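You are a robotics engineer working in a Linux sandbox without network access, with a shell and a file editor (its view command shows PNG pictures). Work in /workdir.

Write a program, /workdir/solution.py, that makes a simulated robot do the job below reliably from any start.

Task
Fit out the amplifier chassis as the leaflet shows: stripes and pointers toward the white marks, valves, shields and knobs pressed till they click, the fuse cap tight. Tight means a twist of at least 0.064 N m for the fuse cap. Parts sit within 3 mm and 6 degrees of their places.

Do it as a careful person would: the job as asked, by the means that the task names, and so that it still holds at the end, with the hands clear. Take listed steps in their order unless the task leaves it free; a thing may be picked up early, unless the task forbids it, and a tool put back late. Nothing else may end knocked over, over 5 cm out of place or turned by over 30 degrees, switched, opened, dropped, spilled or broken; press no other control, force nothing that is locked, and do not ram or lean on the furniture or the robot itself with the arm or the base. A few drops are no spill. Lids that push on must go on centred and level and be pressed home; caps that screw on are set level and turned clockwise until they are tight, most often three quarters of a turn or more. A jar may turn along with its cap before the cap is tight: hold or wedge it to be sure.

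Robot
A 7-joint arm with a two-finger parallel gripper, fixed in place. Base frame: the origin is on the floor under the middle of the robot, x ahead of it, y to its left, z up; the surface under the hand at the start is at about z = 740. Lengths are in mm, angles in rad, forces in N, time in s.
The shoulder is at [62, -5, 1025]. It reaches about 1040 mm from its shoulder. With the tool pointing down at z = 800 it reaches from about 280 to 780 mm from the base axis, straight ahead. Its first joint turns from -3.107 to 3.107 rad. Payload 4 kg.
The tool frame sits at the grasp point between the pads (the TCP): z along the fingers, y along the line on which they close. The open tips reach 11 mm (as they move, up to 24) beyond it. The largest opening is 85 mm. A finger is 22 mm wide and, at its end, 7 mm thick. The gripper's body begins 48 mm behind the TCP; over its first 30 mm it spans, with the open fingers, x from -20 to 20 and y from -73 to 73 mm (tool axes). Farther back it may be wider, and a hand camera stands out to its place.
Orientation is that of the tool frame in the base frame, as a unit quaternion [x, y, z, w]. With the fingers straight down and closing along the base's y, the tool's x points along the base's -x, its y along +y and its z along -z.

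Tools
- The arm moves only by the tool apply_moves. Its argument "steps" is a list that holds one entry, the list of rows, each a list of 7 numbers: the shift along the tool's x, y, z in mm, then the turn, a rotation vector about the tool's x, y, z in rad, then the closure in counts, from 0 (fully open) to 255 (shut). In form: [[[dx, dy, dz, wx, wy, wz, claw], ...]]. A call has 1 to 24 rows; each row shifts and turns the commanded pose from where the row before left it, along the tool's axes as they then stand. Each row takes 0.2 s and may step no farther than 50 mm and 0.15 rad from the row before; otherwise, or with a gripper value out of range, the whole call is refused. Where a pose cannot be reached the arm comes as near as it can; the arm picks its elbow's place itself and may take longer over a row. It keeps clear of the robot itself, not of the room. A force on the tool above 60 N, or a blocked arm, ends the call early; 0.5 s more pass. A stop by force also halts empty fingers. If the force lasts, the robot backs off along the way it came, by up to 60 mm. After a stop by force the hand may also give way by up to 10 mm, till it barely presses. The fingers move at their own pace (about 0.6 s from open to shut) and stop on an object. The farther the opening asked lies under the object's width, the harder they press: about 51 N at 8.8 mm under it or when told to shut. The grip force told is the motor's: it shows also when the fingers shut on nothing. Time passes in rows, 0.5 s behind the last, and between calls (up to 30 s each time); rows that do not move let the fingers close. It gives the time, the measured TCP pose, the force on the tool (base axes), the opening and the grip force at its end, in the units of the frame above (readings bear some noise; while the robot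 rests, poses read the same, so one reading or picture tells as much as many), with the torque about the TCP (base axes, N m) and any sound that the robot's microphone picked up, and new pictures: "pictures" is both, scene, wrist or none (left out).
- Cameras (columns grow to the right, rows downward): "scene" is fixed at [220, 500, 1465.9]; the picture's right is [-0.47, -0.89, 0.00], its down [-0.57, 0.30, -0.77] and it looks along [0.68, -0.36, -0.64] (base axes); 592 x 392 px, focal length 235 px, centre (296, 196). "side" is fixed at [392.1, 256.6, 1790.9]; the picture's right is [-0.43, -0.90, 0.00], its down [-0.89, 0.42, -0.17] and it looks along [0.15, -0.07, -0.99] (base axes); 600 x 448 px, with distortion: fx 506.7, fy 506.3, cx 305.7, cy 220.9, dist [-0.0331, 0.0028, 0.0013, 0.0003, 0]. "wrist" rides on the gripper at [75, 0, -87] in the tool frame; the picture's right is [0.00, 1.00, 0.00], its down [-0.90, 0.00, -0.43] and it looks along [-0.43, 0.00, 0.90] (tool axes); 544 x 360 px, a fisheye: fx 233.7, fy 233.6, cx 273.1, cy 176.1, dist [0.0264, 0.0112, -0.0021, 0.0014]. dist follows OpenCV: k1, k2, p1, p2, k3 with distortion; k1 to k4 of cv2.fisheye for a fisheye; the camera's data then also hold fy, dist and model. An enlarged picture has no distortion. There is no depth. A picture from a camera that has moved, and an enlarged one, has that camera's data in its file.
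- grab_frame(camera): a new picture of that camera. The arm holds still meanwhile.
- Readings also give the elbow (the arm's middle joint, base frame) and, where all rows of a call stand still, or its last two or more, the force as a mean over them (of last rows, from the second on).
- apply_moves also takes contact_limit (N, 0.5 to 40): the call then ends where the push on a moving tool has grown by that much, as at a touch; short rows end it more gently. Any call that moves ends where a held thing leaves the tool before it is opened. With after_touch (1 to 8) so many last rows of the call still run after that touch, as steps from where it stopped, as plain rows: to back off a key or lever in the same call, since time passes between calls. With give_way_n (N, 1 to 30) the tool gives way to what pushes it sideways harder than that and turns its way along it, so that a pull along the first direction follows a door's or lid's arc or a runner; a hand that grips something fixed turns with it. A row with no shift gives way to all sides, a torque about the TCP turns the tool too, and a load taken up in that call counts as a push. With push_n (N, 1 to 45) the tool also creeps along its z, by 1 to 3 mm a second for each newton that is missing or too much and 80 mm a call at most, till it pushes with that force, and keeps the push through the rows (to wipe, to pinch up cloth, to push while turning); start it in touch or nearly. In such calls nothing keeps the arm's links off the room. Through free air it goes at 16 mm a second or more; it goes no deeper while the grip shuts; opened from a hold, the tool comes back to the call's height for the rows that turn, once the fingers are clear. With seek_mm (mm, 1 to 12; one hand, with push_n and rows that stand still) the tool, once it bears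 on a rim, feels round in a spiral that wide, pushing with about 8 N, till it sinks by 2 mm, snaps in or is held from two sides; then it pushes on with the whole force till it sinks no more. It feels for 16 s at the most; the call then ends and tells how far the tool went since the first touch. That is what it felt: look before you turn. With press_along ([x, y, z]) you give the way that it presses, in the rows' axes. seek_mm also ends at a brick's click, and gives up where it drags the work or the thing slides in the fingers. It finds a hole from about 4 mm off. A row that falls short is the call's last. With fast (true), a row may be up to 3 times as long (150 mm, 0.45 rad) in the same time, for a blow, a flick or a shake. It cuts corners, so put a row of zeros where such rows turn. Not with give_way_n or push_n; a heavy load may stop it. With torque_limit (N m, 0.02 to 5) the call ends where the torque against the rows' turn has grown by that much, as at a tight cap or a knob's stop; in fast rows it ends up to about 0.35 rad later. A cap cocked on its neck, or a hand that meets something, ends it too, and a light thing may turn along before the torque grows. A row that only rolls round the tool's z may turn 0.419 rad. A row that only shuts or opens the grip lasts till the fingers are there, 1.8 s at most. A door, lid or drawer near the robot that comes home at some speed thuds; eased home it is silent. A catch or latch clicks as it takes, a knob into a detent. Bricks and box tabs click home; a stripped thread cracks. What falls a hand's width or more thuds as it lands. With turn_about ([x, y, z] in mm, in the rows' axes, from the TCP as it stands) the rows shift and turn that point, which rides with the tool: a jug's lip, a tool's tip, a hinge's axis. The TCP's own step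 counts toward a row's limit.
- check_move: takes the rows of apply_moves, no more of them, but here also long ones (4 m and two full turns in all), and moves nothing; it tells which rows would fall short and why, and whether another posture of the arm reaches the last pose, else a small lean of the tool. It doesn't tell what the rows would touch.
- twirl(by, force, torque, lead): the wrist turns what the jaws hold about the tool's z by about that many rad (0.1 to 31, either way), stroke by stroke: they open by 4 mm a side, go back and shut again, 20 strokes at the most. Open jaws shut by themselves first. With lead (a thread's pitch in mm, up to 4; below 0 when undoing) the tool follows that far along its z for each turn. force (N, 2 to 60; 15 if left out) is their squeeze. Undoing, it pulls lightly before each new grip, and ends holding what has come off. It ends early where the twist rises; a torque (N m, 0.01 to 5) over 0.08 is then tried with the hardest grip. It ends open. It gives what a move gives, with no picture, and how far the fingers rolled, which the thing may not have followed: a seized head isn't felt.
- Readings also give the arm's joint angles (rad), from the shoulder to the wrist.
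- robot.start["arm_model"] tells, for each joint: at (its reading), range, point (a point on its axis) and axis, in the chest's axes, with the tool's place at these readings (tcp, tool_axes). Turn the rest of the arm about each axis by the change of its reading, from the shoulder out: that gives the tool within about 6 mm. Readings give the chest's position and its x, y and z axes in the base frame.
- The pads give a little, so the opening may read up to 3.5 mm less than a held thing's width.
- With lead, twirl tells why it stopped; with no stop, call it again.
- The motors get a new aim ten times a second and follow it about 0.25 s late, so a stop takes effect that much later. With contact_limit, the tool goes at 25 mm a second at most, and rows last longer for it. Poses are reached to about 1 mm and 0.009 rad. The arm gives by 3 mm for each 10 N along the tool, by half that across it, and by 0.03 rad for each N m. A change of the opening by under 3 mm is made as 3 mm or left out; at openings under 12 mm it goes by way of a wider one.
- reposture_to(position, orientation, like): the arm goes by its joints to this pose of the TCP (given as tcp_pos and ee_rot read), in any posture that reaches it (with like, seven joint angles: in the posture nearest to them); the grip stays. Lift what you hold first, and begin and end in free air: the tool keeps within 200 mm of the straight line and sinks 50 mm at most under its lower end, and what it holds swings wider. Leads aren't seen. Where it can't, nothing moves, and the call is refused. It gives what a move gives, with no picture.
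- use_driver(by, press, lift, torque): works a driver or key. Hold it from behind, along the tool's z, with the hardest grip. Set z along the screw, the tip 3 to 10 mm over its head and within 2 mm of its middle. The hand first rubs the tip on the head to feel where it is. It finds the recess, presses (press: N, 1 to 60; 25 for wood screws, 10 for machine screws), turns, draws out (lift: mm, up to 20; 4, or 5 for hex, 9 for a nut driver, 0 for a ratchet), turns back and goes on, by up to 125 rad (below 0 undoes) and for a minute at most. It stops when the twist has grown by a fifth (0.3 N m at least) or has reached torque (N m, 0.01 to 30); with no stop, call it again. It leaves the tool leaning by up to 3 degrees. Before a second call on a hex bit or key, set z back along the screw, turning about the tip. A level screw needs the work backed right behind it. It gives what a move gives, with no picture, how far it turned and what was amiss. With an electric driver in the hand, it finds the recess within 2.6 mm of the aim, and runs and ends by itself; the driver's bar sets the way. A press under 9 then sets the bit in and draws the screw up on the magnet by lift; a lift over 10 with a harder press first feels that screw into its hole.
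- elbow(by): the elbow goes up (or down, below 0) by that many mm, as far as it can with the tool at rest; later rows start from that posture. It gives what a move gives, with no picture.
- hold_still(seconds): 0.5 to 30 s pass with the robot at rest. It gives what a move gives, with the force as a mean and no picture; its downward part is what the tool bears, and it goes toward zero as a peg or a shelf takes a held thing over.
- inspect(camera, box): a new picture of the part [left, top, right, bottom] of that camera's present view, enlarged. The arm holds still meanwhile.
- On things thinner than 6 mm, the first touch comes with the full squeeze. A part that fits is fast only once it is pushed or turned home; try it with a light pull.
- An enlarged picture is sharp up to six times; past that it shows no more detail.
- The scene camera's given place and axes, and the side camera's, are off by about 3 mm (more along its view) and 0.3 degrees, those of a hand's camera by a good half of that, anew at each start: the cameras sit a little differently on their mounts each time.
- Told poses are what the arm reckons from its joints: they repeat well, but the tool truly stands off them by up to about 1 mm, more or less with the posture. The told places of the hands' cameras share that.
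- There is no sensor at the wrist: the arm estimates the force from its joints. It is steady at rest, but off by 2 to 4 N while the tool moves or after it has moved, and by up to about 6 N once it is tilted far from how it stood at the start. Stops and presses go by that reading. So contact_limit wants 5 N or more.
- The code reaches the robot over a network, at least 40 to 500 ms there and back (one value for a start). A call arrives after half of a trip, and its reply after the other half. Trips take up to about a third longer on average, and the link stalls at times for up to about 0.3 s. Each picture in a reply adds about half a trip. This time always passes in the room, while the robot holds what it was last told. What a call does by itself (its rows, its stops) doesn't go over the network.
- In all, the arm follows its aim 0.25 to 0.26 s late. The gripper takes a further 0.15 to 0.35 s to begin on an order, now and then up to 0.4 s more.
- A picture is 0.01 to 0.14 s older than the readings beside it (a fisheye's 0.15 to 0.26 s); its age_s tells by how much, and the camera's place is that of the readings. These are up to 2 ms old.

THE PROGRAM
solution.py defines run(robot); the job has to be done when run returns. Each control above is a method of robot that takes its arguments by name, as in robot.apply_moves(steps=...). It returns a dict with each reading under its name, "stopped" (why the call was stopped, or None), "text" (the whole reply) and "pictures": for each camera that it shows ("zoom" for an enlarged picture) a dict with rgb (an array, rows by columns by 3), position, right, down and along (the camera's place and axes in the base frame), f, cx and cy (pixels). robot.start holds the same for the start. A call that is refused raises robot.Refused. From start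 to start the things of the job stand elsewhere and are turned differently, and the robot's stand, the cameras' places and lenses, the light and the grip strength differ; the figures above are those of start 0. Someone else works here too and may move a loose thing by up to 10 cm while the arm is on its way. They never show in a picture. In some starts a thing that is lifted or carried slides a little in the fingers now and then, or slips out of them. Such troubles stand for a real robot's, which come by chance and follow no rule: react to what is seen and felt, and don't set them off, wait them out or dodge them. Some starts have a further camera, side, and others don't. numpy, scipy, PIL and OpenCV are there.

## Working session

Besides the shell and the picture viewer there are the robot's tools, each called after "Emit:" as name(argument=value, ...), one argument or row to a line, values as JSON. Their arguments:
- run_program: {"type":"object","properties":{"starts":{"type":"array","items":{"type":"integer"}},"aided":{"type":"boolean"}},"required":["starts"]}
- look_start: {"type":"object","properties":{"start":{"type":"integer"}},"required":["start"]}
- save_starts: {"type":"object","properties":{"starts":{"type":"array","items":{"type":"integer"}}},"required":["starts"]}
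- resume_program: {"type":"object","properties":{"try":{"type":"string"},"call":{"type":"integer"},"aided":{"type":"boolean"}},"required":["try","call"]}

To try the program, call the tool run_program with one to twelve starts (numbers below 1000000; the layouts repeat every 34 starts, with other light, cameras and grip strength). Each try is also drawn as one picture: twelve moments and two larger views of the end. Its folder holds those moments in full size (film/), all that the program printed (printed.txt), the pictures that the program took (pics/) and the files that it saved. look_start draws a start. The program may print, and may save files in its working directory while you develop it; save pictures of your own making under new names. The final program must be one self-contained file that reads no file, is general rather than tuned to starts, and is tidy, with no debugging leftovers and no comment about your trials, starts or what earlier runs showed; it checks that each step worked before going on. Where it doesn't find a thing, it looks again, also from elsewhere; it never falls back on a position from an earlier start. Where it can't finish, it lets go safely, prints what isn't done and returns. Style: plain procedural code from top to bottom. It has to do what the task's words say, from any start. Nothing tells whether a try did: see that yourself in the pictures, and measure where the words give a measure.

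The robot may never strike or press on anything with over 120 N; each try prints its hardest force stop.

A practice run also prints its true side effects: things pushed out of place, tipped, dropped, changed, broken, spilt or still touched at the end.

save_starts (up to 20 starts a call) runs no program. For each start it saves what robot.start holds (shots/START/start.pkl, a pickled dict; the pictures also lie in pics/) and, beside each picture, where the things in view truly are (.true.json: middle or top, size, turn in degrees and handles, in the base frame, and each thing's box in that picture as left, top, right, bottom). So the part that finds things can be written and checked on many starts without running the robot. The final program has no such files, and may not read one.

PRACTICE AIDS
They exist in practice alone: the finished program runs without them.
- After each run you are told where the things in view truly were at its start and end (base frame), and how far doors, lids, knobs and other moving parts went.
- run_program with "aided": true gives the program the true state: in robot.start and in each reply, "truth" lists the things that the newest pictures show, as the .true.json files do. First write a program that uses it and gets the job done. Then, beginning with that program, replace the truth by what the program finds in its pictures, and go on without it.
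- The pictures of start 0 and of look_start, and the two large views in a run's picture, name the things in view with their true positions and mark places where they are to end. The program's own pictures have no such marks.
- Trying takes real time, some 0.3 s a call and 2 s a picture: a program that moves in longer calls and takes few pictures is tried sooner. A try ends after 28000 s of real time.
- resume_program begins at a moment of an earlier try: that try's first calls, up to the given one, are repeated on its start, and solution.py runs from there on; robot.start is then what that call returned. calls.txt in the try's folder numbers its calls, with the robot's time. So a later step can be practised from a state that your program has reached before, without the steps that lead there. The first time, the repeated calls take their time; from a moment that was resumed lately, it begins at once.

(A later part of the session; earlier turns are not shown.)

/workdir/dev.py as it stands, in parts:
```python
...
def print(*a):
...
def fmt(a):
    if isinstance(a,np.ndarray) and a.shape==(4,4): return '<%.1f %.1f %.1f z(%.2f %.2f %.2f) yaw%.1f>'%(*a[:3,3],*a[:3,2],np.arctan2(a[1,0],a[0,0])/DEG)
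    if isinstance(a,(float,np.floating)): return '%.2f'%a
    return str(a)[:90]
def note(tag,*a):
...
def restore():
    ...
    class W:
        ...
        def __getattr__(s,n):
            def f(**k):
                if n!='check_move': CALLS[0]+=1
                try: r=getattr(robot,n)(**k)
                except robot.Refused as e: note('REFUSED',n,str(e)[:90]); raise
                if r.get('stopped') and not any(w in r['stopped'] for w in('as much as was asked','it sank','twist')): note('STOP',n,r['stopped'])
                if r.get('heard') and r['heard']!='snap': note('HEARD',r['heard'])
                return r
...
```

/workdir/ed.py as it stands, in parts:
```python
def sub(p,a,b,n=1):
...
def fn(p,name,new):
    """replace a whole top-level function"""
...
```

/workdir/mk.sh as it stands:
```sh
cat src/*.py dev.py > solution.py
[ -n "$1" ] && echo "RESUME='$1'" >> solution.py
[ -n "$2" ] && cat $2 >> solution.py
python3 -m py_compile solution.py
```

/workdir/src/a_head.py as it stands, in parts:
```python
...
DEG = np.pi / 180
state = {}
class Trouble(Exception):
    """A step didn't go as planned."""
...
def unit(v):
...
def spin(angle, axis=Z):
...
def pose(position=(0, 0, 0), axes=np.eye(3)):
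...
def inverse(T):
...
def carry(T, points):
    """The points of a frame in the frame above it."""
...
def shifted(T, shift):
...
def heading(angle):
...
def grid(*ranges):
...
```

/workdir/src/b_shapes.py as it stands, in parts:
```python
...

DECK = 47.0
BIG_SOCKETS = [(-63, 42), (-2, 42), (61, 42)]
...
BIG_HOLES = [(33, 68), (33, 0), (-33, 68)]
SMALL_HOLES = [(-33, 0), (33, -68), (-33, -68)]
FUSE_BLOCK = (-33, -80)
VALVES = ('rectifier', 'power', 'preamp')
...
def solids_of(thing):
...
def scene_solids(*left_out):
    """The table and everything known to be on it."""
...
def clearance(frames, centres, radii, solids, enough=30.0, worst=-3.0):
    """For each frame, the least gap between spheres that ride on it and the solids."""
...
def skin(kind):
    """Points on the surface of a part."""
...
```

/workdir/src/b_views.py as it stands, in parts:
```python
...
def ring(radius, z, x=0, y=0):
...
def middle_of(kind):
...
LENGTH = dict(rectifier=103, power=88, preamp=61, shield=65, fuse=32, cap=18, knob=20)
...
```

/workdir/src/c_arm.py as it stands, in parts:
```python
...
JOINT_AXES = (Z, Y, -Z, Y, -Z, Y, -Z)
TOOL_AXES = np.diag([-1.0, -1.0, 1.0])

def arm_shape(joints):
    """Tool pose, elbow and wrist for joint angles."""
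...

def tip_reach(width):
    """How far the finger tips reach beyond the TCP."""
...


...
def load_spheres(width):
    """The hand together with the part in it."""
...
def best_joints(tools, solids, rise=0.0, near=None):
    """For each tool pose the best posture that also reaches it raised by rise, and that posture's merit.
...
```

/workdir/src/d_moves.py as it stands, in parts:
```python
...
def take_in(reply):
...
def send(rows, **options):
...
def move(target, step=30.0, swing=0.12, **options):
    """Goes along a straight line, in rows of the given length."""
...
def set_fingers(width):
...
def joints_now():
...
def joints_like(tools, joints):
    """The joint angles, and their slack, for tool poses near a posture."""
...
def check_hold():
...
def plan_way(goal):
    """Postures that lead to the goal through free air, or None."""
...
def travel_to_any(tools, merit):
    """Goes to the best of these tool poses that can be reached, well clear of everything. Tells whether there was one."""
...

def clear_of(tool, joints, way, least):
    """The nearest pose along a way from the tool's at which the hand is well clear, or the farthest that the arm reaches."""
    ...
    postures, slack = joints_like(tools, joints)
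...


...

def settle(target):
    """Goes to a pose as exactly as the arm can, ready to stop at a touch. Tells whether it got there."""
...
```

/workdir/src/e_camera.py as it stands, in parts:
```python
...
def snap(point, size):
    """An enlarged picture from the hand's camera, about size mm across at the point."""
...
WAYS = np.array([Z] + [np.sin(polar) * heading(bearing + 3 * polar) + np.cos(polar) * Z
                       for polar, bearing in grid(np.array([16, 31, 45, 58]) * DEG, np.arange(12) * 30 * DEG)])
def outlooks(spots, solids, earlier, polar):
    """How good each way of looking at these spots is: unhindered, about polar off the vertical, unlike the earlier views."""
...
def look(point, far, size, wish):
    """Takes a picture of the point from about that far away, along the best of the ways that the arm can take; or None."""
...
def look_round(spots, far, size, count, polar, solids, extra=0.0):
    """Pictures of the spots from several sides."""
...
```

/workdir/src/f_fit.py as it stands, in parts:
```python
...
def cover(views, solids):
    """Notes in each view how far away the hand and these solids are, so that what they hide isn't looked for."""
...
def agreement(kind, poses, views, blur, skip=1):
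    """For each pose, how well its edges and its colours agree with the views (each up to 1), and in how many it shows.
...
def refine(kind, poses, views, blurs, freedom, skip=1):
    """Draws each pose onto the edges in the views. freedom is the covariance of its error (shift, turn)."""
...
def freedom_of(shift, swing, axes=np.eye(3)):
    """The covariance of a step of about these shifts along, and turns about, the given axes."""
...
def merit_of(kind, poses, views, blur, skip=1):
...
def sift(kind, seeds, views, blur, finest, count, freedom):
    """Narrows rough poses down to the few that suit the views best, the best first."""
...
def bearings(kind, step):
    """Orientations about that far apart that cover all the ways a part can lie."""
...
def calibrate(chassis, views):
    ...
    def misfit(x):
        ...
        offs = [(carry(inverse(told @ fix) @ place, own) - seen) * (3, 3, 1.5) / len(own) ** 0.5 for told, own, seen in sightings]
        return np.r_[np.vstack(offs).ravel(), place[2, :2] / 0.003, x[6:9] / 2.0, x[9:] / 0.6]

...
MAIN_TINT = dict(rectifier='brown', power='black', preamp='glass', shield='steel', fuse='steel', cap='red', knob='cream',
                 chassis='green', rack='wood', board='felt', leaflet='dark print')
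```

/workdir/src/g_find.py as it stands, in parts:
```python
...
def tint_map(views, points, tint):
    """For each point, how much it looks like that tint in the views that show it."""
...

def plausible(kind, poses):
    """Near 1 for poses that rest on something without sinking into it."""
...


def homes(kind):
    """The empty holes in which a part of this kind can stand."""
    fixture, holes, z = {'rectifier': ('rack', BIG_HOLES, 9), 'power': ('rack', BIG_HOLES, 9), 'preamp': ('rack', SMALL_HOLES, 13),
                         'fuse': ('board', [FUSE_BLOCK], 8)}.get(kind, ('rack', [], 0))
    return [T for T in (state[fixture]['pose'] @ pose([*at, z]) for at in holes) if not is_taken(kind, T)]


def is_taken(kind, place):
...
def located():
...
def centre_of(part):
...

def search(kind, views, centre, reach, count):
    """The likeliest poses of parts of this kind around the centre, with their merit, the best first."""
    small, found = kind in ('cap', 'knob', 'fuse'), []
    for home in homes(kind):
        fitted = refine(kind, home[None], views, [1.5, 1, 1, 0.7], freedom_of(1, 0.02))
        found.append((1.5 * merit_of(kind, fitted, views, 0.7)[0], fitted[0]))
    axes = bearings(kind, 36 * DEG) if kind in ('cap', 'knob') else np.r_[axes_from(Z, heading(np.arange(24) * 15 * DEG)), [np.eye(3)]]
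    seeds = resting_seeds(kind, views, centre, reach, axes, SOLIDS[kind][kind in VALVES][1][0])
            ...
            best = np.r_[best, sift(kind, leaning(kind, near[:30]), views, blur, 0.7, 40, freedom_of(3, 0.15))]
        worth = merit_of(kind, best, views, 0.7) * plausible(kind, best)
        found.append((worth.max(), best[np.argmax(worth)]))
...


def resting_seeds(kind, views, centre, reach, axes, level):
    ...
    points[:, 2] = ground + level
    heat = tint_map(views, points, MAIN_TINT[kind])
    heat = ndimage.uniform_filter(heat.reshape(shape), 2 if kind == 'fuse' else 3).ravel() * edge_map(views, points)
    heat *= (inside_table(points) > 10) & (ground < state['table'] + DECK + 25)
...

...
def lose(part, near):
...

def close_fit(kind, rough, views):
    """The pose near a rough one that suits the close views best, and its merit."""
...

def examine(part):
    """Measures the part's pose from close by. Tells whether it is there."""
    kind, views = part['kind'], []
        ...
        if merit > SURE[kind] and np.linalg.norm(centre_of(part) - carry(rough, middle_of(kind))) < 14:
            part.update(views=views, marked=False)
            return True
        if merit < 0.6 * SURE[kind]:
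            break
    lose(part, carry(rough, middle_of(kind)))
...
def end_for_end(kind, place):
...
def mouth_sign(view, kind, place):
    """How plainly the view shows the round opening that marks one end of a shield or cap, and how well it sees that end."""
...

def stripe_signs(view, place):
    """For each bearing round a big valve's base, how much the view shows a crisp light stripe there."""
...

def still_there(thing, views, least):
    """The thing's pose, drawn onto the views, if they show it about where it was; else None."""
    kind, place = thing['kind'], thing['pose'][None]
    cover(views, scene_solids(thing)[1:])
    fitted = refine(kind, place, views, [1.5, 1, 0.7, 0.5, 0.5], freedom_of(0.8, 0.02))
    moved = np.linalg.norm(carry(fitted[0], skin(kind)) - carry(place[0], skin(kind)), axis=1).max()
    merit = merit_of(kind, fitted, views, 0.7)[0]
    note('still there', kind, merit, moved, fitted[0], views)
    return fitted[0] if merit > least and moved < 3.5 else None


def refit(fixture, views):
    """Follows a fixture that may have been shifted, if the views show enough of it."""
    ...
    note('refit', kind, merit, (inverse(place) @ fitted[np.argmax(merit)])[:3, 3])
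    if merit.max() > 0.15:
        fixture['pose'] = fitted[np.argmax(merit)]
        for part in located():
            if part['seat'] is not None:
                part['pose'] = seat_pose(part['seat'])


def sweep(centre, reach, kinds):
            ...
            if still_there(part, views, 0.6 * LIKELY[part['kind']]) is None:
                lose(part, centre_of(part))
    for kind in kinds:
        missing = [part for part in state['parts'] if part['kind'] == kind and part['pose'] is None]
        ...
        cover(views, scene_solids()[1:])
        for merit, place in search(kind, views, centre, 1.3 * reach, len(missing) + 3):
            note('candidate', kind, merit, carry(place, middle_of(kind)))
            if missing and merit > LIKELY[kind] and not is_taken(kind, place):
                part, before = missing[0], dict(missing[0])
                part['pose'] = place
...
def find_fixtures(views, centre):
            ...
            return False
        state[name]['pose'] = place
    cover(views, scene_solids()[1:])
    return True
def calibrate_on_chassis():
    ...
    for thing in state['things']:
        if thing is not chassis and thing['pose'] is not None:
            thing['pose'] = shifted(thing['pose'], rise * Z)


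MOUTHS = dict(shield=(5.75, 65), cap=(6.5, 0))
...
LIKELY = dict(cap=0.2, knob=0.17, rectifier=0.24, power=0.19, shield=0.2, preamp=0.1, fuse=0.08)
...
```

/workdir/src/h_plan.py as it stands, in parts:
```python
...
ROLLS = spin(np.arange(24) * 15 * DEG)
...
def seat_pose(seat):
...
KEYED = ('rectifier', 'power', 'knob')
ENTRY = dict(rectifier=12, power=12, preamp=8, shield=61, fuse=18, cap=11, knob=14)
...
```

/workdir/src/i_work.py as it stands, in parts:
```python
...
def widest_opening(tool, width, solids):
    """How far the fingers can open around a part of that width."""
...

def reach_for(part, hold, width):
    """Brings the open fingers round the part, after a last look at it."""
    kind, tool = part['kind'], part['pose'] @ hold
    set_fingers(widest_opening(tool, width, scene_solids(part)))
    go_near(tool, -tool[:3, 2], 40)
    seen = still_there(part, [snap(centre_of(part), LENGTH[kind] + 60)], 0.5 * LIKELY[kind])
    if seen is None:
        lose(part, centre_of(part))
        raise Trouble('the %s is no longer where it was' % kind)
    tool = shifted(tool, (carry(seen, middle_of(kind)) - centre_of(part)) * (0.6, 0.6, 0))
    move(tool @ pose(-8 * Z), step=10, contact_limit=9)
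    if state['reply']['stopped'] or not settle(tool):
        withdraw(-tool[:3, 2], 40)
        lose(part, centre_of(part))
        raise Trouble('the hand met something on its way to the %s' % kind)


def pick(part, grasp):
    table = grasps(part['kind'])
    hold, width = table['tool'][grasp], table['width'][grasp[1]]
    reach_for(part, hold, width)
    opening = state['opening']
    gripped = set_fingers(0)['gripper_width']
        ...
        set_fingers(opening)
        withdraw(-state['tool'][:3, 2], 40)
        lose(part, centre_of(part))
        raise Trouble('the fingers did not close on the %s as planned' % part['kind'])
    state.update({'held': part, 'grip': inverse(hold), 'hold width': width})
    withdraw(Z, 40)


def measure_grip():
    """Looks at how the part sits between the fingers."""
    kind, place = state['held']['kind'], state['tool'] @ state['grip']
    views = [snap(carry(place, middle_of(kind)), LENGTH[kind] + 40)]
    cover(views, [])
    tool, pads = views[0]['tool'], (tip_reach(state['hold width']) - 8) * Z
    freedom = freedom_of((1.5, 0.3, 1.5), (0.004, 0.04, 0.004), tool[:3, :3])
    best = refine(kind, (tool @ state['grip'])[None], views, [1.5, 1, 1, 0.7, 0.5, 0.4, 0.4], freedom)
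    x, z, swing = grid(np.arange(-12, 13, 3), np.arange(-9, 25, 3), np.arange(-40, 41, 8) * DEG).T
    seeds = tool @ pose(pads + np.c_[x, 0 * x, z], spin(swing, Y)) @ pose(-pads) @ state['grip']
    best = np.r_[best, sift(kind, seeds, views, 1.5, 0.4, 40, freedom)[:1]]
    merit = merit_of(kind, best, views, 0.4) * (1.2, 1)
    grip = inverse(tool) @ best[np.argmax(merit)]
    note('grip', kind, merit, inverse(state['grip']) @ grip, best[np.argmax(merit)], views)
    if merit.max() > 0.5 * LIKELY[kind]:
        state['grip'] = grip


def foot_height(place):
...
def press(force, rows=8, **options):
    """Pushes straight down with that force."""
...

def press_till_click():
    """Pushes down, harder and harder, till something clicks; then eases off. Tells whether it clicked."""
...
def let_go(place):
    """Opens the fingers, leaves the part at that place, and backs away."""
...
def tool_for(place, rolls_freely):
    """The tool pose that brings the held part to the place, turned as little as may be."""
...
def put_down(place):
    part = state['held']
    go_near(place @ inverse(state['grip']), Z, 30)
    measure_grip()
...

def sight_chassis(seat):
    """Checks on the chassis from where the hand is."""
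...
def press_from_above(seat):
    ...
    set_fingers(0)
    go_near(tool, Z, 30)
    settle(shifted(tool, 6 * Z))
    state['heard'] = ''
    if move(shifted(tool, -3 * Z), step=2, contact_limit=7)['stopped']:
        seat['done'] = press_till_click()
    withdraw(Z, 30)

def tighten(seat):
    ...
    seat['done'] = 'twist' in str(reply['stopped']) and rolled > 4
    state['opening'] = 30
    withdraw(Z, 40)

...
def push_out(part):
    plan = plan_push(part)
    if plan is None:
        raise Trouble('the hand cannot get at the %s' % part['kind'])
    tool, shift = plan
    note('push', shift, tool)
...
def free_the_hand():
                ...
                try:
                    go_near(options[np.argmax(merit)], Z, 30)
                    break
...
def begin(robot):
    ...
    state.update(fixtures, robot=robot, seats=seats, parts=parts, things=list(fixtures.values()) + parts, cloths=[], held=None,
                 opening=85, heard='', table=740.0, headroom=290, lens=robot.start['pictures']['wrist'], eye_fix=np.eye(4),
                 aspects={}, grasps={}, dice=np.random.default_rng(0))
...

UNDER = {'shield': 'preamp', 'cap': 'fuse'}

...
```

```bash
cd /workdir && python3 - <<'E'
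exec(open('/workdir/ed.py').read())
p='src/c_arm.py'
sub(p,"TOOL_AXES =","JOINT_STIFFNESS = np.array([2e6] * 4 + [5e5] * 3)\nTOOL_AXES =")
sub(p,"def tip_reach(",'''def give_of(joints, force):
    """How far the tool gives way, as a shift and a turn, under a force on it."""
    tools = arm_shape(joints + 1e-4 * np.eye(8, 7, -1))[0]
    axes = tools[0, :3, :3]
    slopes = np.c_[(tools - tools[0])[1:, :3, 3], Rotation.from_matrix(tools[1:, :3, :3] @ axes.T).as_rotvec()] / 1e-4
    return (slopes[:, :3] @ force / JOINT_STIFFNESS) @ slopes + np.r_[axes @ (force @ axes * (0.15, 0.15, 0.3)), 0, 0, 0]


def tip_reach(''')
p='src/d_moves.py'
fn(p,'travel','''
def swing_to(joints, target):
    """Goes by the joints to a posture, in legs so short that the tool goes almost straight. Tells whether it got there."""
    start = joints_now()
    path = arm_shape(np.linspace(start, joints, 21))[0][:, :3, 3]
    stray = np.linalg.norm(path - np.linspace(path[0], path[-1], 21), axis=1).max()
    if stray < 130 and path[:, 2].min() > path[[0, -1], 2].min() - 30 and abs(joints - start).max() < 3:
        try:
            take_in(state['robot'].reposture_to(position=target[:3, 3].tolist(), like=joints.tolist(),
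                                                orientation=Rotation.from_matrix(target[:3, :3]).as_quat().tolist()))
            check_hold()
            return not state['reply']['stopped'] and abs(joints_now() - joints).max() < 0.5
        except state['robot'].Refused:
            if abs(joints - start).max() < 0.4:
                return False
    middle = (start + joints) / 2
    return swing_to(middle, arm_shape(middle)[0][0]) and swing_to(joints, target)


def travel(target, joints):
    """Takes the tool through free air to a pose, in the given posture. Tells whether it got there."""
    route = plan_way(joints)
    if route is None or not all(swing_to(stop, arm_shape(stop)[0][0]) for stop in route[1:-1]):
        return False
    return swing_to(joints, target) and np.linalg.norm(state['tool'][:3, 3] - target[:3, 3]) < 6
''')
fn(p,'clear_of','''
def clear_above(tool, joints, least):
    """The nearest pose above the tool's at which the hand is well clear, or the highest that the arm reaches; and its posture."""
    tools = shifted(tool, np.arange(0, least + 130, 10)[:, None] * Z)
    postures, slack = joints_like(tools, joints)
    count = max(np.cumprod((slack > min(0.02, slack[0] - 0.01)) & (abs(postures - postures[0]).max(1) < 1.2)).sum(), 1)
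    gaps = clearance(tools[:count], *load_spheres(state['opening'] or state['hold width']), scene_solids())
    clear = np.flatnonzero((gaps > 24) & (10 * np.arange(count) >= least))
    i = clear[0] if len(clear) else count - 1
    return tools[i], postures[i]
''')
fn(p,'go_near','''
def go_near(tool, back, rise):
    """Goes through free air to a place that far back along the fingers from a tool pose, and at least that far above it."""
    near = tool @ pose(-back * Z)
    for _ in range(3):
        joints, ease = best_joints(tool[None], scene_solids(), 30, joints_now())
        if np.isfinite(ease[0]) and travel(*clear_above(near, joints[0], rise)):
            return
        travel_to_any(pose(state['shoulder'] + 480 * heading(joints[0, 0]) + 30 * Z, ROLLS @ spin(np.pi, X)), np.zeros(len(ROLLS)))
    raise Trouble('no free way for the arm')
''')
fn(p,'withdraw','''
def withdraw(back, rise):
    """Backs away along the fingers, then goes up till the hand is well clear."""
    if back:
        move(state['tool'] @ pose(-back * Z), step=12)
    move(clear_above(state['tool'], joints_now(), rise)[0], step=15)
    check_hold()
''')
sub(p,"def settle(",'''def press(floor, seated):
    """Pushes straight down, harder and harder, till something clicks or the tool is at the floor; then eases off.

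    The full force is used only below the height at which a part is all but seated.
    """
    start, aim, force = state['tool'], np.zeros(6), 10
    for _ in range(16):
        before = state['tool'][2, 3]
        if 'snap' in state['heard'] or before < floor or force > (52 if before < seated else 24):
            force = 0
        step = np.r_[0, 0, before - start[2, 3], 0, 0, 0] - give_of(joints_now(), force * Z) - aim
        aim += step
        if send([(step.reshape(2, 3) @ start[:3, :3]).ravel() / 3] * 3)['stopped'] or not force:
            break
        note('lean', force, state['tool'][:3, 3] - start[:3, 3], state['reply']['ft_force'], state['heard'])
        force += 7 * (state['tool'][2, 3] > before - 1.5)
    return 'snap' in state['heard']


def settle(''')
p='src/f_fit.py'
sub(p,"place[2, :2] / 0.003, x[6:9] / 2.0","place[2, :2] / 0.003, np.tanh((place[2, 3] - DECK - TABLE) / 3) * 4,\n                     x[6:9] / 2.0")
sub('src/b_shapes.py',"DECK = 47.0","TABLE, DECK = 740.0, 47.0")
p='src/g_find.py'
fn(p,'plausible','''
def plausible(part, poses):
    """Near 1 for poses in which the part stands in a hole or on a seat, or rests on something without sinking into it."""
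    kind, points = part['kind'], skin(part['kind'])
    gaps = clearance(poses, points, np.zeros(len(points)), scene_solids(part), worst=-20)
    for place in homes(kind) + [seat_pose(seat) for seat in state['seats'] if seat['kind'] == kind]:
        foot = (inverse(place) @ poses)[:, :3, 3]
        gaps[(np.hypot(foot[:, 0], foot[:, 1]) < 5) & (foot[:, 2] > -4) & (foot[:, 2] < 12) & (poses[:, 2, 2] > 0.9)] = 0
    on_its_head = (kind in VALVES) & (poses[:, 2, 2] < -0.45)
    return (1 - 0.3 * on_its_head) / (1 + (np.maximum(abs(gaps) - 2.5, 0) / 4) ** 2)
''')
fn(p,'homes','''
def homes(kind):
    """The holes in which a part of this kind can stand."""
    fixture, holes, z = {'rectifier': ('rack', BIG_HOLES, 9), 'power': ('rack', BIG_HOLES, 9), 'preamp': ('rack', SMALL_HOLES, 13),
                         'fuse': ('board', [FUSE_BLOCK], 8)}.get(kind, ('rack', [], 0))
    return [state[fixture]['pose'] @ pose([*at, z]) for at in holes]
''')
sub(p,'''def search(kind, views, centre, reach, count):
    """The likeliest poses of parts of this kind around the centre, with their merit, the best first."""
    small, found = kind in ('cap', 'knob', 'fuse'), []
    for home in homes(kind):
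        fitted = refine(kind, home[None], views, [1.5, 1, 1, 0.7], freedom_of(1, 0.02))
        found.append((1.5 * merit_of(kind, fitted, views, 0.7)[0], fitted[0]))
''','''def search(part, views, centre, reach, count):
    """The likeliest poses of parts of this one's kind around the centre, with their merit, the best first."""
    kind, found = part['kind'], []
    small = kind in ('cap', 'knob', 'fuse')
    for home in homes(kind):
        fitted = refine(kind, home[None], views, [1.5, 1, 1, 0.7], freedom_of(1.5, 0.03))
        found.append(((4 if kind == 'fuse' else 1.5) * merit_of(kind, fitted, views, 0.7)[0], fitted[0]))
''')
sub(p,"plausible(kind, best)","plausible(part, best)")
sub(p,"    heat = tint_map(views, points, MAIN_TINT[kind])\n","    heat = np.maximum(tint_map(views, points, MAIN_TINT[kind]), 0.5 * (kind == 'fuse'))\n")
fn(p,'close_fit','''
def close_fit(part, views):
    """The pose near the part's rough one that suits the close views best, and its merit."""
    kind, rough = part['kind'], part['pose']
    middle, freedom = middle_of(kind), freedom_of(4, 0.2)
    seeds = pose(carry(rough, middle) + grid(*[(-2, 2)] * 3)[:, None], bearings(kind, (30 if kind == 'knob' else 15) * DEG))
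    best = sift(kind, seeds.reshape(-1, 4, 4) @ pose(-middle), views, 2.0, 0.4, 100, freedom)[:2]
    shifts = pose(np.linspace(-0.25, 0.25, 11)[:, None] * LENGTH[kind] * Z)
    for place in (best[0], rough):
        for way in (place, end_for_end(kind, place)):
            best = np.r_[best, sift(kind, way @ shifts, views, 1.3, 0.4, 11, freedom)[:2]]
    merit = merit_of(kind, best, views, 0.4) * (0.4 + 0.6 * plausible(part, best))
    return best[np.argmax(merit)], merit.max()
''')
sub(p,"close_fit(kind, rough, views)","close_fit(part, views)")
sub(p,'''            part.update(views=views, marked=False)
            return True''','''            part.update(views=views, marked=False)
            if kind in MOUTHS:
                read_ends(part)
            return True''')
sub(p,"def stripe_signs(",'''def read_ends(part):
    """Makes sure which way round a shield or cap lies, by the opening at one of its ends."""
    kind, views, others = part['kind'], list(part['views']), scene_solids(part)[1:]
    ways = [part['pose'], end_for_end(kind, part['pose'])]
    for looks in range(4):
        signs, facing = np.array([[mouth_sign(view, kind, way) for view in views] for way in ways]).transpose(2, 0, 1)
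        lead = ((signs - 0.52) * np.clip(facing - 0.15, 0, 0.5)).sum(1) @ (1, -1)
        note('ends', lead, signs.ravel(), facing.ravel())
        if abs(lead) > 0.14 or looks == 3:
            break
        ends = [carry(way, ring(*MOUTHS[kind])[::4, :3]) for way in ways]
        wishes = [outlooks(end, others, views, 48 * DEG) + 5 * WAYS @ unit(end.mean(0) - centre_of(part)) for end in ends]
        view = look(centre_of(part), 220, LENGTH[kind] + 50, np.max(wishes, 0))
        if view is not None:
            cover([view], others)
            views.append(view)
    if lead < 0:
        part['pose'] = refine(kind, ways[1][None], views, [0.7, 0.5, 0.4], freedom_of(1, 0.02))[0]


def stripe_signs(''')
fn(p,'still_there','''
def still_there(thing, views, least):
    """The thing's pose, drawn onto the views, if they show it about where it was; else None."""
    kind, place = thing['kind'], thing['pose'][None]
    cover(views, scene_solids(thing)[1:])
    fitted = refine(kind, place, views, [1.5, 1, 0.7, 0.5, 0.5], freedom_of(1.2, 0.015))
    moved = np.linalg.norm(carry(fitted[0], skin(kind)) - carry(place[0], skin(kind)), axis=1).max()
    merit = merit_of(kind, fitted, views, 0.7)[0]
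    note('still there', kind, merit, moved, fitted[0], views)
    return fitted[0] if merit > least and moved < 3.5 else None
''')
sub(p,'''    if merit.max() > 0.15:
        fixture['pose'] = fitted[np.argmax(merit)]
        for part in located():
            if part['seat'] is not None:
                part['pose'] = seat_pose(part['seat'])
''','''    fitted, corners = fitted[np.argmax(merit)], grid((-100, 100), (-80, 80), [0])
    if merit.max() > 0.15 and (kind != 'chassis' or abs(carry(fitted, corners) - carry(place, corners)).max() > 5):
        fixture['pose'] = fitted
        if kind == 'chassis':
            calibrate_on_chassis()
''')
sub(p,"search(kind, views, centre, 1.3 * reach, len(missing) + 3)","search(missing[0], views, centre, 1.3 * reach, len(missing) + 3)")
sub(p,"            note('candidate', kind, merit, carry(place, middle_of(kind)))\n            if missing and merit > LIKELY[kind] and not is_taken(kind, place):\n",
"            if missing and merit > 0.6 * LIKELY[kind] and not is_taken(kind, place): note('candidate', kind, merit, carry(place, middle_of(kind)))\n            if missing and merit > LIKELY[kind] and not is_taken(kind, place):\n")
sub(p,'''        if thing is not chassis and thing['pose'] is not None:
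            thing['pose'] = shifted(thing['pose'], rise * Z)
''','''        if thing is not chassis and thing['pose'] is not None:
            thing['pose'] = shifted(thing['pose'], rise * Z) if thing.get('seat') is None else seat_pose(thing['seat'])
''')
sub(p,"        state[name]['pose'] = place\n","        state[name]['pose'] = shifted(place, (state['table'] + DECK * (name == 'chassis') - place[2, 3]) * Z)\n")

p='src/i_work.py'
fn(p,'reach_for','''
def reach_for(part, hold, width):
    """Brings the open fingers round the part, after a last look at it."""
    kind = part['kind']
    for looks in range(2):
        before, tool = part['pose'], part['pose'] @ hold
        set_fingers(widest_opening(tool, width, scene_solids(part)))
        go_near(tool, 40, 0)
        seen = still_there(part, [snap(centre_of(part), LENGTH[kind] + 60)], 0.5 * LIKELY[kind])
        if seen is not None:
            tool = shifted(tool, (carry(seen, middle_of(kind)) - centre_of(part)) * (0.8, 0.8, 0))
        if seen is not None or looks:
            break
        marked = part['marked']
        if not examine(part) or np.linalg.norm(carry(part['pose'], AXIS) - carry(before, AXIS), axis=1).max() > 2.5:
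            raise Trouble('the %s is no longer where it was' % kind)
        part.update(pose=before, marked=marked)
    if not approach(tool):
        withdraw(40, 0)
        examine(part)
        raise Trouble('the hand met something on its way to the %s' % kind)
''')
sub(p,"def reach_for(",'''def approach(tool):
    """Goes from above to a tool pose, the last stretch along the fingers. Tells whether the way was free."""
    for back in (40, 8):
        if move(tool @ pose(-back * Z), step=10, contact_limit=9)['stopped']:
            return False
    return settle(tool)


def reach_for(''')
sub(p,"""        withdraw(-state['tool'][:3, 2], 40)
        lose(part, centre_of(part))
        raise Trouble('the fingers""","""        withdraw(40, 0)
        examine(part)
        raise Trouble('the fingers""")
sub(p,"""'hold width': width})
    withdraw(Z, 40)""","""'hold width': width})
    withdraw(0, 40)""")
fn(p,'measure_grip','''
def measure_grip():
    """Looks at how the part sits between the fingers."""
    kind, place = state['held']['kind'], state['tool'] @ state['grip']
    views = [snap(carry(place, middle_of(kind)), LENGTH[kind] + 40)]
    cover(views, [])
    tool, pads = views[0]['tool'], (tip_reach(state['hold width']) - 8) * Z
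    best = refine(kind, (tool @ state['grip'])[None], views, [1.5, 1, 1, 0.7, 0.5, 0.4, 0.4],
                  freedom_of((1.0, 0.5, 0.8), (0.004, 0.015, 0.004), tool[:3, :3]))
    x, z, swing = grid(np.arange(-12, 13, 3), np.arange(-24, 25, 3), np.arange(-40, 41, 8) * DEG).T
    seeds = tool @ pose(pads + np.c_[x, 0 * x, z], spin(swing, Y)) @ pose(-pads) @ state['grip']
    best = np.r_[best, sift(kind, seeds, views, 1.5, 0.4, 60, freedom_of((2, 0.3, 2), (0.004, 0.06, 0.004), tool[:3, :3]))[:1]]
    merit = merit_of(kind, best, views, 0.4) * (1.25, 1)
    grip = inverse(tool) @ best[np.argmax(merit)]
    note('grip', kind, merit, inverse(state['grip']) @ grip, best[np.argmax(merit)], views)
    if merit.max() > 0.5 * LIKELY[kind]:
        state['grip'] = grip
''')
fn(p,'press','')
fn(p,'press_till_click','')
sub(p,"    withdraw(-state['tool'][:3, 2], 40)\n\n\ndef tool_for","    withdraw(40, 0)\n\n\ndef tool_for")
sub(p,"go_near(place @ inverse(state['grip']), Z, 30)","go_near(place @ inverse(state['grip']), 0, 30)")
fn(p,'sight_chassis','''
def sight_seat(seat):
    """The seat's pose as it shows from where the hand is; None if the chassis seems to have moved."""
    chassis, part = state['chassis'], state['held']
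    views = [snap(carry(chassis['pose'], [0.8 * seat['at'][0], 0.4 * seat['at'][1], 0]), 240)]
    cover(views, scene_solids(chassis)[1:] + solids_of(dict(part, pose=state['tool'] @ state['grip'])))
    fitted = refine('chassis', chassis['pose'][None], views, [2, 1.4, 1, 0.7, 0.5, 0.5], freedom_of((1.3, 1.3, 0.3), (0, 0, 0.003)))
    edges, _, shown = agreement('chassis', fitted, views, 0.7)
    note('chassis', edges, shown, (inverse(chassis['pose']) @ fitted[0])[:3, 3], fitted[0], views)
    if edges[0] > 0.15:
        return fitted[0] @ inverse(chassis['pose']) @ seat_pose(seat)
    return seat_pose(seat) if edges[0] > 0.5 * shown[0] else None
''')
fn(p,'install','''
def enter(place, kind, feel):
    """Lowers the held part into its place and presses it home, feeling round for the way in if told to. Tells whether it clicked."""
    tool = tool_for(place, kind not in KEYED)
    move(shifted(tool, (ENTRY[kind] + 12) * Z), step=10, contact_limit=9)
    settle(shifted(tool, (ENTRY[kind] + 5) * Z))
    state['heard'] = ''
    move(shifted(tool, -2 * (kind != 'fuse') * Z), step=4, contact_limit=7)
    note('touched', foot_height(place))
    if feel and foot_height(place) > SEATED:
        down = (-state['tool'][2, :3]).tolist()
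        send([[0] * 6], push_n=10, seek_mm=feel, press_along=down)
        note('sought', foot_height(place), state['reply']['stopped'], state['reply'].get('the tool went since the first touch'))
        send([[0] * 6] * 4, push_n=2, press_along=down)
    check_hold()
    if kind in ('fuse', 'cap'):
        return press(tool[2, 3] + 2.5, -np.inf)
    return press(tool[2, 3] - 4, tool[2, 3] + SEATED)


def install(seat, place):
    """Takes the held part to its seat and leaves it there, pressed home if the grip allows."""
    part, kind, hold = state['held'], seat['kind'], inverse(seat_pose(seat)) @ place
    for attempt in range(4):
        if not attempt or place is None:
            go_near(seat_pose(seat) @ hold @ inverse(state['grip']), 0, ENTRY[kind] + 20)
        measure_grip()
        place = sight_seat(seat)
        if place is None:
            refit(state['chassis'], look_round(carry(state['chassis']['pose'], grid((-90, 90), (-40, 40), [2])), 380, 480, 3, 25 * DEG, []))
            continue
        clicked = enter(place, kind, (0, 3, 5, 5)[attempt])
        if not clicked:
            measure_grip()
        off = inverse(place) @ state['tool'] @ state['grip']
        note('height', clicked, off)
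        if clicked or (-4 < off[2, 3] < SEATED and np.hypot(off[0, 3], off[1, 3]) < 4 and off[2, 2] > 0.99):
            let_go(place)
            part['seat'], seat['part'], seat['done'] = seat, part, clicked
            return
        withdraw(0, ENTRY[kind] + 15)
    raise Trouble('the %s would not go into its seat' % kind)
''')
sub(p,"""    go_near(tool, Z, 30)
    settle(shifted(tool, 6 * Z))""","""    go_near(tool, 0, 30)
    settle(shifted(tool, 6 * Z))""")
sub(p,"""        seat['done'] = press_till_click()
    withdraw(Z, 30)""","""        seat['done'] = press(tool[2, 3] - 8, np.inf)
    withdraw(0, 30)""")
sub(p,"""    state['opening'] = 30
    withdraw(Z, 40)""","""    state['opening'] = 30
    withdraw(0, 40)""")
sub(p,"""    if plan is None:
        raise Trouble('the hand cannot get""","""    if plan is None:
        lose(part, centre_of(part))
        raise Trouble('the hand cannot get""")
sub(p,"""    go_near(tool, -tool[:3, 2], 40)
    move(tool @ pose(-8 * Z), step=10, contact_limit=9)
    if not state['reply']['stopped'] and settle(tool):""","""    go_near(tool, 40, 0)
    if approach(tool):""")
sub(p,"    withdraw(-tool[:3, 2], 40)\n    lose(part, centre)","    withdraw(40, 0)\n    lose(part, centre)")
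sub(p,"go_near(options[np.argmax(merit)], Z, 30)","go_near(options[np.argmax(merit)], 0, 30)")
sub(p,"""        lose(part, centre_of(part))
    withdraw(Z, 0)""","""        examine(part)
    withdraw(0, 0)""")
sub(p,"table=740.0","table=TABLE")
sub(p,"UNDER = {","AXIS = np.array([0 * Z, 30 * Z])\nSEATED = 4.5\nUNDER = {")
p='dev.py'
sub(p,"note('REFUSED',n,str(e)[:90]); raise","note('REFUSED',n,str(e)[:90],joints_now(),np.array(k.get('like',[]))); raise")
sub(p,"note('STOP',n,r['stopped'])","note('STOP',n,r['stopped'],np.array(r['tcp_pos']),np.array(r['ft_force']),np.array(r['joint angles']))")
sub(p,"    return str(a)[:90]","    if isinstance(a,tuple): return ','.join(map(str,a))\n    return str(a)[:90]")
E
cat > x1.py <<'E'
def run(robot):
    begin(robot); restore(); state['headroom']=30
    set_fingers(0)
    for r,az,tilt in ((400,0,0),(420,0.2,50*DEG),(400,-0.3,-35*DEG)):
        axes=spin(az)@spin(-tilt,Y)@spin(np.pi,X)
        tool=pose(r*heading(az)+(742+11*abs(np.sin(tilt)))*Z-axes[:,2]*tip_reach(0),axes)
        go_near(tool,0,30)
        move(shifted(tool,-8*Z),step=2,contact_limit=7)
        note('touch',state['tool'],state['reply']['ft_force'])
        press(0,np.inf)
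        note('after',state['tool'],state['reply']['ft_force'])
        withdraw(0,50)
E
sh mk.sh "" x1.py
```

```text
(no output)
```

Emit:
run_program(
  starts=[17],
)

```text
start 17: the program crashed; ended at 35 s after 15 calls; force stops 0; side effects: none; picture: runs/018_start17/film.png
truly, at the start (base frame, mm): amplifier chassis middle [588.0, 98.0, 789.0], turned -96.0 degrees; power valve middle [610.0, 342.0, 793.0], turned -90.0 degrees; power valve middle [678.0, 408.0, 793.0], turned -90.0 degrees; rectifier valve middle [678.0, 342.0, 800.0], turned -90.0 degrees; preamp valve middle [610.0, 408.0, 783.0], turned -90.0 degrees; valve shield middle [500.0, -361.0, 754.0], turned -123.0 degrees; preamp valve middle [542.0, 408.0, 783.0], turned -90.0 degrees; valve shield middle [695.0, -218.0, 780.0], turned -90.0 degrees; preamp valve middle [542.0, 342.0, 783.0], turned -90.0 degrees; valve shield middle [539.0, -324.0, 754.0], turned -144.0 degrees; pointer knob middle [654.0, -159.0, 758.0], turned -21.0 degrees; pointer knob middle [605.0, -150.0, 758.0], turned -105.0 degrees; fuse cap middle [561.0, -171.0, 757.0], turned 12.0 degrees; shield board middle [610.0, -185.0, 749.0], turned -90.0 degrees
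truly, at the end (base frame, mm): amplifier chassis middle [588.0, 98.0, 789.0], turned -96.0 degrees; power valve middle [610.0, 342.0, 793.0], turned -90.0 degrees; power valve middle [678.0, 408.0, 793.0], turned -90.0 degrees; rectifier valve middle [678.0, 342.0, 800.0], turned -90.0 degrees; preamp valve middle [610.0, 408.0, 783.0], turned -90.0 degrees; valve shield middle [500.0, -361.0, 754.0], turned -123.0 degrees; preamp valve middle [542.0, 408.0, 783.0], turned -90.0 degrees; valve shield middle [695.0, -218.0, 780.0], turned -90.0 degrees; preamp valve middle [542.0, 342.0, 783.0], turned -90.0 degrees; valve shield middle [539.0, -324.0, 754.0], turned -144.0 degrees; pointer knob middle [654.0, -159.0, 758.0], turned -21.0 degrees; pointer knob middle [605.0, -150.0, 758.0], turned -105.0 degrees; fuse cap middle [561.0, -171.0, 757.0], turned 12.0 degrees; shield board middle [610.0, -185.0, 749.0], turned -90.0 degrees; amplifier leaflet middle [853.0, 225.0, 873.0], turned -91.0 degrees
Traceback (most recent call last):
  File "solution.py", line 2038, in run
    go_near(tool,0,30)
    ~~~~~~~^^^^^^^^^^^
  File "solution.py", line 648, in go_near
    raise Trouble('no free way for the arm')
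<run_path>.Trouble: no free way for the arm
```

```bash
cd /workdir && cut -c1-150 runs/018_start17/log.txt
```

```text
#0 c3 t16 r16 touch <400.2 0.5 764.2 z(-0.00 -0.00 -1.00) yaw0.0> [-2.0, -0.6, 1.0]
#1 c4 t17 r17 lean 10 [-0.1 -0.1 -0.1] [-1.5, 0.7, 10.3] 
#2 c5 t18 r19 lean 17 [-0.1 -0.1 -0.1] [-2.3, 0.8, 15.4] 
#3 c6 t20 r20 lean 24 [-0.1 -0.1 -0.1] [-2.3, 0.2, 22.4] 
#4 c7 t21 r22 lean 31 [-0.1 -0.1 -0.1] [-3.0, 0.1, 27.8] 
#5 c8 t23 r23 lean 38 [-0.1 -0.1 -0.1] [-2.9, -0.3, 32.2] 
#6 c9 t24 r25 lean 45 [-0.1 -0.1 -0.1] [-2.7, -0.8, 39.3] 
#7 c10 t26 r26 lean 52 [-0.1  0.  -0.2] [-4.1, 0.3, 46.3] 
#8 c11 t27 r28 after <399.9 0.5 764.1 z(0.00 -0.00 -1.00) yaw0.0> [-1.7, -1.8, 0.7]
```

```bash
cd /workdir && sed -i 's/force > (52 if before < seated else 24)/force > (59 if before < seated else 24)/' src/d_moves.py && sh mk.sh && cat > summ.py <<'E'
import sys,glob,re,collections
for d in sorted(glob.glob('/workdir/runs/%s_start*'%sys.argv[1]),key=lambda d:int(d.split('start')[-1])):
    try: L=open(d+'/log.txt').read().splitlines()
    except Exception: print(d,'no log'); continue
    s=int(d.split('start')[-1]); last=[l for l in L if l[0]=='#'][-1].split()
    ev=[]
    for i,l in enumerate(L):
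        if l.startswith('Trying again'): ev.append((i,l[14:-1].replace('the ','')))
        elif l.startswith(('Stopping','Not done')): ev.append((i,l.replace('the ','').replace(' on chassis.','')))
        elif ' STOP ' in l and 'contact' not in l and 'push on' not in l: ev.append((i,'STOP'))
        elif ' REFUSED ' in l: ev.append((i,'REF'))
        elif ' HEARD ' in l: ev.append((i,l.split('HEARD ')[1][:25]))
        elif ' height False' in l and len(sys.argv)>2: ev.append((i,'noclick'))
        elif ' push ' in l[:40]: ev.append((i,'push'))
    c=collections.OrderedDict()
    for i,e in ev: c.setdefault(e,[]).append(i)
    print(s,'L%d'%(s%34),last[2],last[3],'plans',sum(' plan ' in l for l in L),'|','; '.join('%s@%s'%(e,','.join(map(str,v[:3]))+('..x%d'%len(v) if len(v)>3 else '')) for e,v in c.items()))
E
cat > lg.sh <<'E'
# lg.sh run start from to : lines of a log
awk -v a=$3 -v b=$4 'NR>a && NR<=b+1' /workdir/runs/$1_start$2/log.txt | grep -v "checkpoint${5:+\|$5}" | sed 's/ r[0-9]* / /; s/-0\.00/0/g; s/0\.00/0/g; s/; the commanded pose.\{0,30\}//; s/  */ /g' | cut -c1-190
E
```

```text
(no output)
```

Emit:
run_program(
  starts=[119,110,103,106,108,102,105,107,104,109,112,114],
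)

```text
start 119: the program did not end by itself; ended at 96 s after 35 calls; force stops 0; side effects: none; picture: runs/019_start119/film.png
truly, at the start (base frame, mm): amplifier chassis middle [588.0, 98.0, 789.0], turned -96.0 degrees; power valve middle [610.0, 342.0, 793.0], turned -90.0 degrees; power valve middle [678.0, 408.0, 793.0], turned -90.0 degrees; rectifier valve middle [678.0, 342.0, 800.0], turned -90.0 degrees; preamp valve middle [610.0, 408.0, 783.0], turned -90.0 degrees; valve shield middle [500.0, -361.0, 754.0], turned -123.0 degrees; preamp valve middle [542.0, 408.0, 783.0], turned -90.0 degrees; valve shield middle [695.0, -218.0, 780.0], turned -90.0 degrees; preamp valve middle [542.0, 342.0, 783.0], turned -90.0 degrees; valve shield middle [539.0, -324.0, 754.0], turned -144.0 degrees; pointer knob middle [654.0, -159.0, 758.0], turned -21.0 degrees; pointer knob middle [605.0, -150.0, 758.0], turned -105.0 degrees; fuse cap middle [561.0, -171.0, 757.0], turned 12.0 degrees; shield board middle [610.0, -185.0, 749.0], turned -90.0 degrees
truly, at the end (base frame, mm): amplifier chassis middle [588.0, 98.0, 789.0], turned -96.0 degrees; power valve middle [610.0, 342.0, 793.0], turned -90.0 degrees; power valve middle [678.0, 408.0, 793.0], turned -90.0 degrees; rectifier valve middle [678.0, 342.0, 800.0], turned -90.0 degrees; preamp valve middle [610.0, 408.0, 783.0], turned -90.0 degrees; valve shield middle [500.0, -361.0, 754.0], turned -123.0 degrees; preamp valve middle [542.0, 408.0, 783.0], turned -90.0 degrees; valve shield middle [695.0, -218.0, 780.0], turned -90.0 degrees; preamp valve middle [542.0, 342.0, 783.0], turned -90.0 degrees; valve shield middle [539.0, -324.0, 754.0], turned -144.0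 degrees; pointer knob middle [654.0, -159.0, 758.0], turned -21.0 degrees; pointer knob middle [605.0, -150.0, 758.0], turned -105.0 degrees; fuse cap middle [561.0, -171.0, 757.0], turned 12.0 degrees; amplifier leaflet middle [853.0, 225.0, 873.0], turned -91.0 degrees; valve rack middle [610.0, 375.0, 750.0], turned -90.0 degrees; t-shirt middle [598.0, 605.0, 751.0], its own corners (two of the hem, then the upper outer ends) [[755.0, 650.0, 749.0], [755.0, 558.0, 750.0], [653.0, 505.0, 750.0], [653.0, 706.0, 750.0]], the middle of its top edge [781.0, 605.0, 742.0], 29% lying open

start 110: the simulator could not run this start; take another

start 103: the simulator could not run this start; take another

start 106: the simulator could not run this start; take another

start 108: the simulator could not run this start; take another

start 102: the simulator could not run this start; take another

start 105: the simulator could not run this start; take another

start 107: the program did not end by itself; ended at 320 s after 84 calls; force stops 0; side effects: none; picture: runs/019_start107/film.png
truly, at the start (base frame, mm): amplifier chassis middle [702.0, 37.0, 789.0], turned 168.0 degrees; power valve middle [654.0, -135.0, 755.0], turned -66.0 degrees; power valve middle [572.0, -258.0, 793.0], turned 90.0 degrees; rectifier valve middle [572.0, -192.0, 800.0], turned 90.0 degrees; preamp valve middle [579.0, -122.0, 750.0], turned 45.0 degrees; valve shield middle [677.0, 313.0, 761.0], turned 53.0 degrees; preamp valve middle [708.0, -258.0, 783.0], turned 90.0 degrees; valve shield middle [449.0, 322.0, 754.0], turned 10.0 degrees; preamp valve middle [708.0, -192.0, 783.0], turned 90.0 degrees; valve shield middle [613.0, 368.0, 780.0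], turned 90.0 degrees; pointer knob middle [676.0, 391.0, 758.0], turned 47.0 degrees; pointer knob middle [507.0, 282.0, 748.0], turned -115.0 degrees; fuse cap middle [720.0, 425.0, 749.0], turned 96.0 degrees; amplifier leaflet middle [391.0, 6.0, 873.0], turned 93.0 degrees
truly, at the end (base frame, mm): amplifier chassis middle [702.0, 37.0, 789.0], turned 168.0 degrees; cartridge fuse middle [720.0, 302.0, 764.0], turned 90.0 degrees; power valve middle [654.0, -135.0, 755.0], turned -66.0 degrees; power valve middle [572.0, -258.0, 793.0], turned 90.0 degrees; rectifier valve middle [572.0, -192.0, 800.0], turned 90.0 degrees; preamp valve middle [579.0, -122.0, 750.0], turned 45.0 degrees; valve shield middle [677.0, 313.0, 761.0], turned 53.0 degrees; preamp valve middle [708.0, -258.0, 783.0], turned 90.0 degrees; valve shield middle [449.0, 322.0, 754.0], turned 10.0 degrees; preamp valve middle [708.0, -192.0, 783.0], turned 90.0 degrees; valve shield middle [613.0, 368.0, 780.0], turned 90.0 degrees; pointer knob middle [676.0, 391.0, 758.0], turned 47.0 degrees; pointer knob middle [507.0, 282.0, 748.0], turned -115.0 degrees; fuse cap middle [720.0, 425.0, 749.0], turned 96.0 degrees; shield board middle [640.0, 335.0, 749.0], turned 90.0 degrees

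start 104: the simulator could not run this start; take another

start 109: the simulator could not run this start; take another

start 112: the program ran to its end; ended at 8765 s after 3557 calls; force stops 0; side effects: none; picture: runs/019_start112/film.png
truly, at the start (base frame, mm): amplifier chassis middle [509.0, -486.0, 789.0], turned -22.0 degrees; power valve middle [317.0, -588.0, 793.0], turned 45.0 degrees; power valve middle [222.0, -587.0, 793.0], turned 45.0 degrees; rectifier valve middle [269.0, -540.0, 800.0], turned 45.0 degrees; preamp valve middle [270.0, -635.0, 783.0], turned 45.0 degrees; valve shield middle [662.0, -117.0, 761.0], turned 130.0 degrees; preamp valve middle [318.0, -683.0, 783.0], turned 45.0 degrees; valve shield middle [678.0, -169.0, 761.0], turned 115.0 degrees; preamp valve middle [365.0, -636.0, 783.0], turned 45.0 degrees; valve shield middle [771.0, -384.0, 754.0], turned 94.0 degrees; pointer knob middle [662.0, -295.0, 754.0], turned -42.0 degrees; pointer knob middle [731.0, -261.0, 758.0], turned -133.0 degrees; fuse cap middle [802.0, -288.0, 749.0], turned -137.0 degrees; amplifier leaflet middle [280.0, -271.0, 873.0], turned 45.0 degrees
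truly, at the end (base frame, mm): amplifier chassis middle [499.0, -498.0, 789.0], turned -17.0 degrees; cartridge fuse middle [558.0, -84.0, 743.0], turned 135.0 degrees; power valve middle [509.0, -455.0, 832.0], turned -17.0 degrees; power valve middle [572.0, -243.0, 755.0], turned 31.0 degrees; rectifier valve middle [267.0, -541.0, 800.0], turned 55.0 degrees; preamp valve middle [466.0, -524.0, 818.0], turned 40.0 degrees; valve shield middle [256.0, -477.0, 753.0], turned 97.0 degrees; preamp valve middle [415.0, -507.0, 819.0], turned -13.0 degrees; valve shield middle [414.0, -507.0, 820.0], turned -42.0 degrees; preamp valve middle [242.0, -478.0, 751.0], turned -83.0 degrees; valve shield middle [466.0, -524.0, 819.0], turned 15.0 degrees; pointer knob middle [522.0, -545.0, 798.0], turned -16.0 degrees; pointer knob middle [574.0, -561.0, 798.0], turned -17.0 degrees; fuse cap middle [802.0, -288.0, 749.0], turned -137.0 degrees; valve rack middle [293.0, -612.0, 750.0], turned 45.0 degrees; amplifier leaflet middle [276.0, -274.0, 873.0], turned 45.0 degrees
Not done: the rectifier at (61, 42) on the chassis.
Not done: the fuse at (143, -35) on the chassis.
Not done: the cap at (143, -35) on the chassis.

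start 114: the program ran to its end; ended at 8179 s after 2916 calls; force stops 0; side effects: none; picture: runs/019_start114/film.png
truly, at the start (base frame, mm): amplifier chassis middle [515.0, -462.0, 789.0], turned 132.0 degrees; power valve middle [317.0, -588.0, 793.0], turned 45.0 degrees; power valve middle [222.0, -587.0, 793.0], turned 45.0 degrees; rectifier valve middle [269.0, -540.0, 800.0], turned 45.0 degrees; preamp valve middle [369.0, -545.0, 750.0], turned 17.0 degrees; valve shield middle [610.0, -152.0, 761.0], turned 146.0 degrees; preamp valve middle [318.0, -683.0, 783.0], turned 45.0 degrees; valve shield middle [662.0, -94.0, 761.0], turned 45.0 degrees; preamp valve middle [365.0, -636.0, 783.0], turned 45.0 degrees; valve shield middle [621.0, -226.0, 761.0], turned -150.0 degrees; pointer knob middle [633.0, -292.0, 748.0], turned -145.0 degrees; pointer knob middle [737.0, -214.0, 758.0], turned 75.0 degrees; fuse cap middle [829.0, -260.0, 749.0], turned -28.0 degrees; amplifier leaflet middle [248.0, -300.0, 873.0], turned 45.0 degrees; shield board middle [689.0, -216.0, 749.0], turned 45.0 degrees; valve rack middle [293.0, -612.0, 750.0], turned 45.0 degrees
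truly, at the end (base frame, mm): amplifier chassis middle [515.0, -462.0, 789.0], turned 132.0 degrees; power valve middle [526.0, -536.0, 831.0], turned 132.0 degrees; power valve middle [485.0, -491.0, 831.0], turned 132.0 degrees; rectifier valve middle [441.0, -446.0, 839.0], turned 132.0 degrees; preamp valve middle [632.0, -539.0, 818.0], turned -137.0 degrees; valve shield middle [632.0, -539.0, 819.0], turned 123.0 degrees; preamp valve middle [557.0, -456.0, 818.0], turned 165.0 degrees; valve shield middle [557.0, -456.0, 819.0], turned -148.0 degrees; preamp valve middle [594.0, -498.0, 818.0], turned 175.0 degrees; valve shield middle [594.0, -498.0, 819.0], turned -71.0 degrees; pointer knob middle [483.0, -369.0, 798.0], turned 132.0 degrees; pointer knob middle [986.0, -324.0, 748.0], turned 77.0 degrees; fuse cap middle [829.0, -260.0, 749.0], turned -28.0 degrees; shield board middle [674.0, -275.0, 749.0], turned 57.0 degrees
Not done: the fuse at (143, -35) on the chassis.
Not done: the cap at (143, -35) on the chassis.
Not done: the knob at (36, -35) on the chassis.
```

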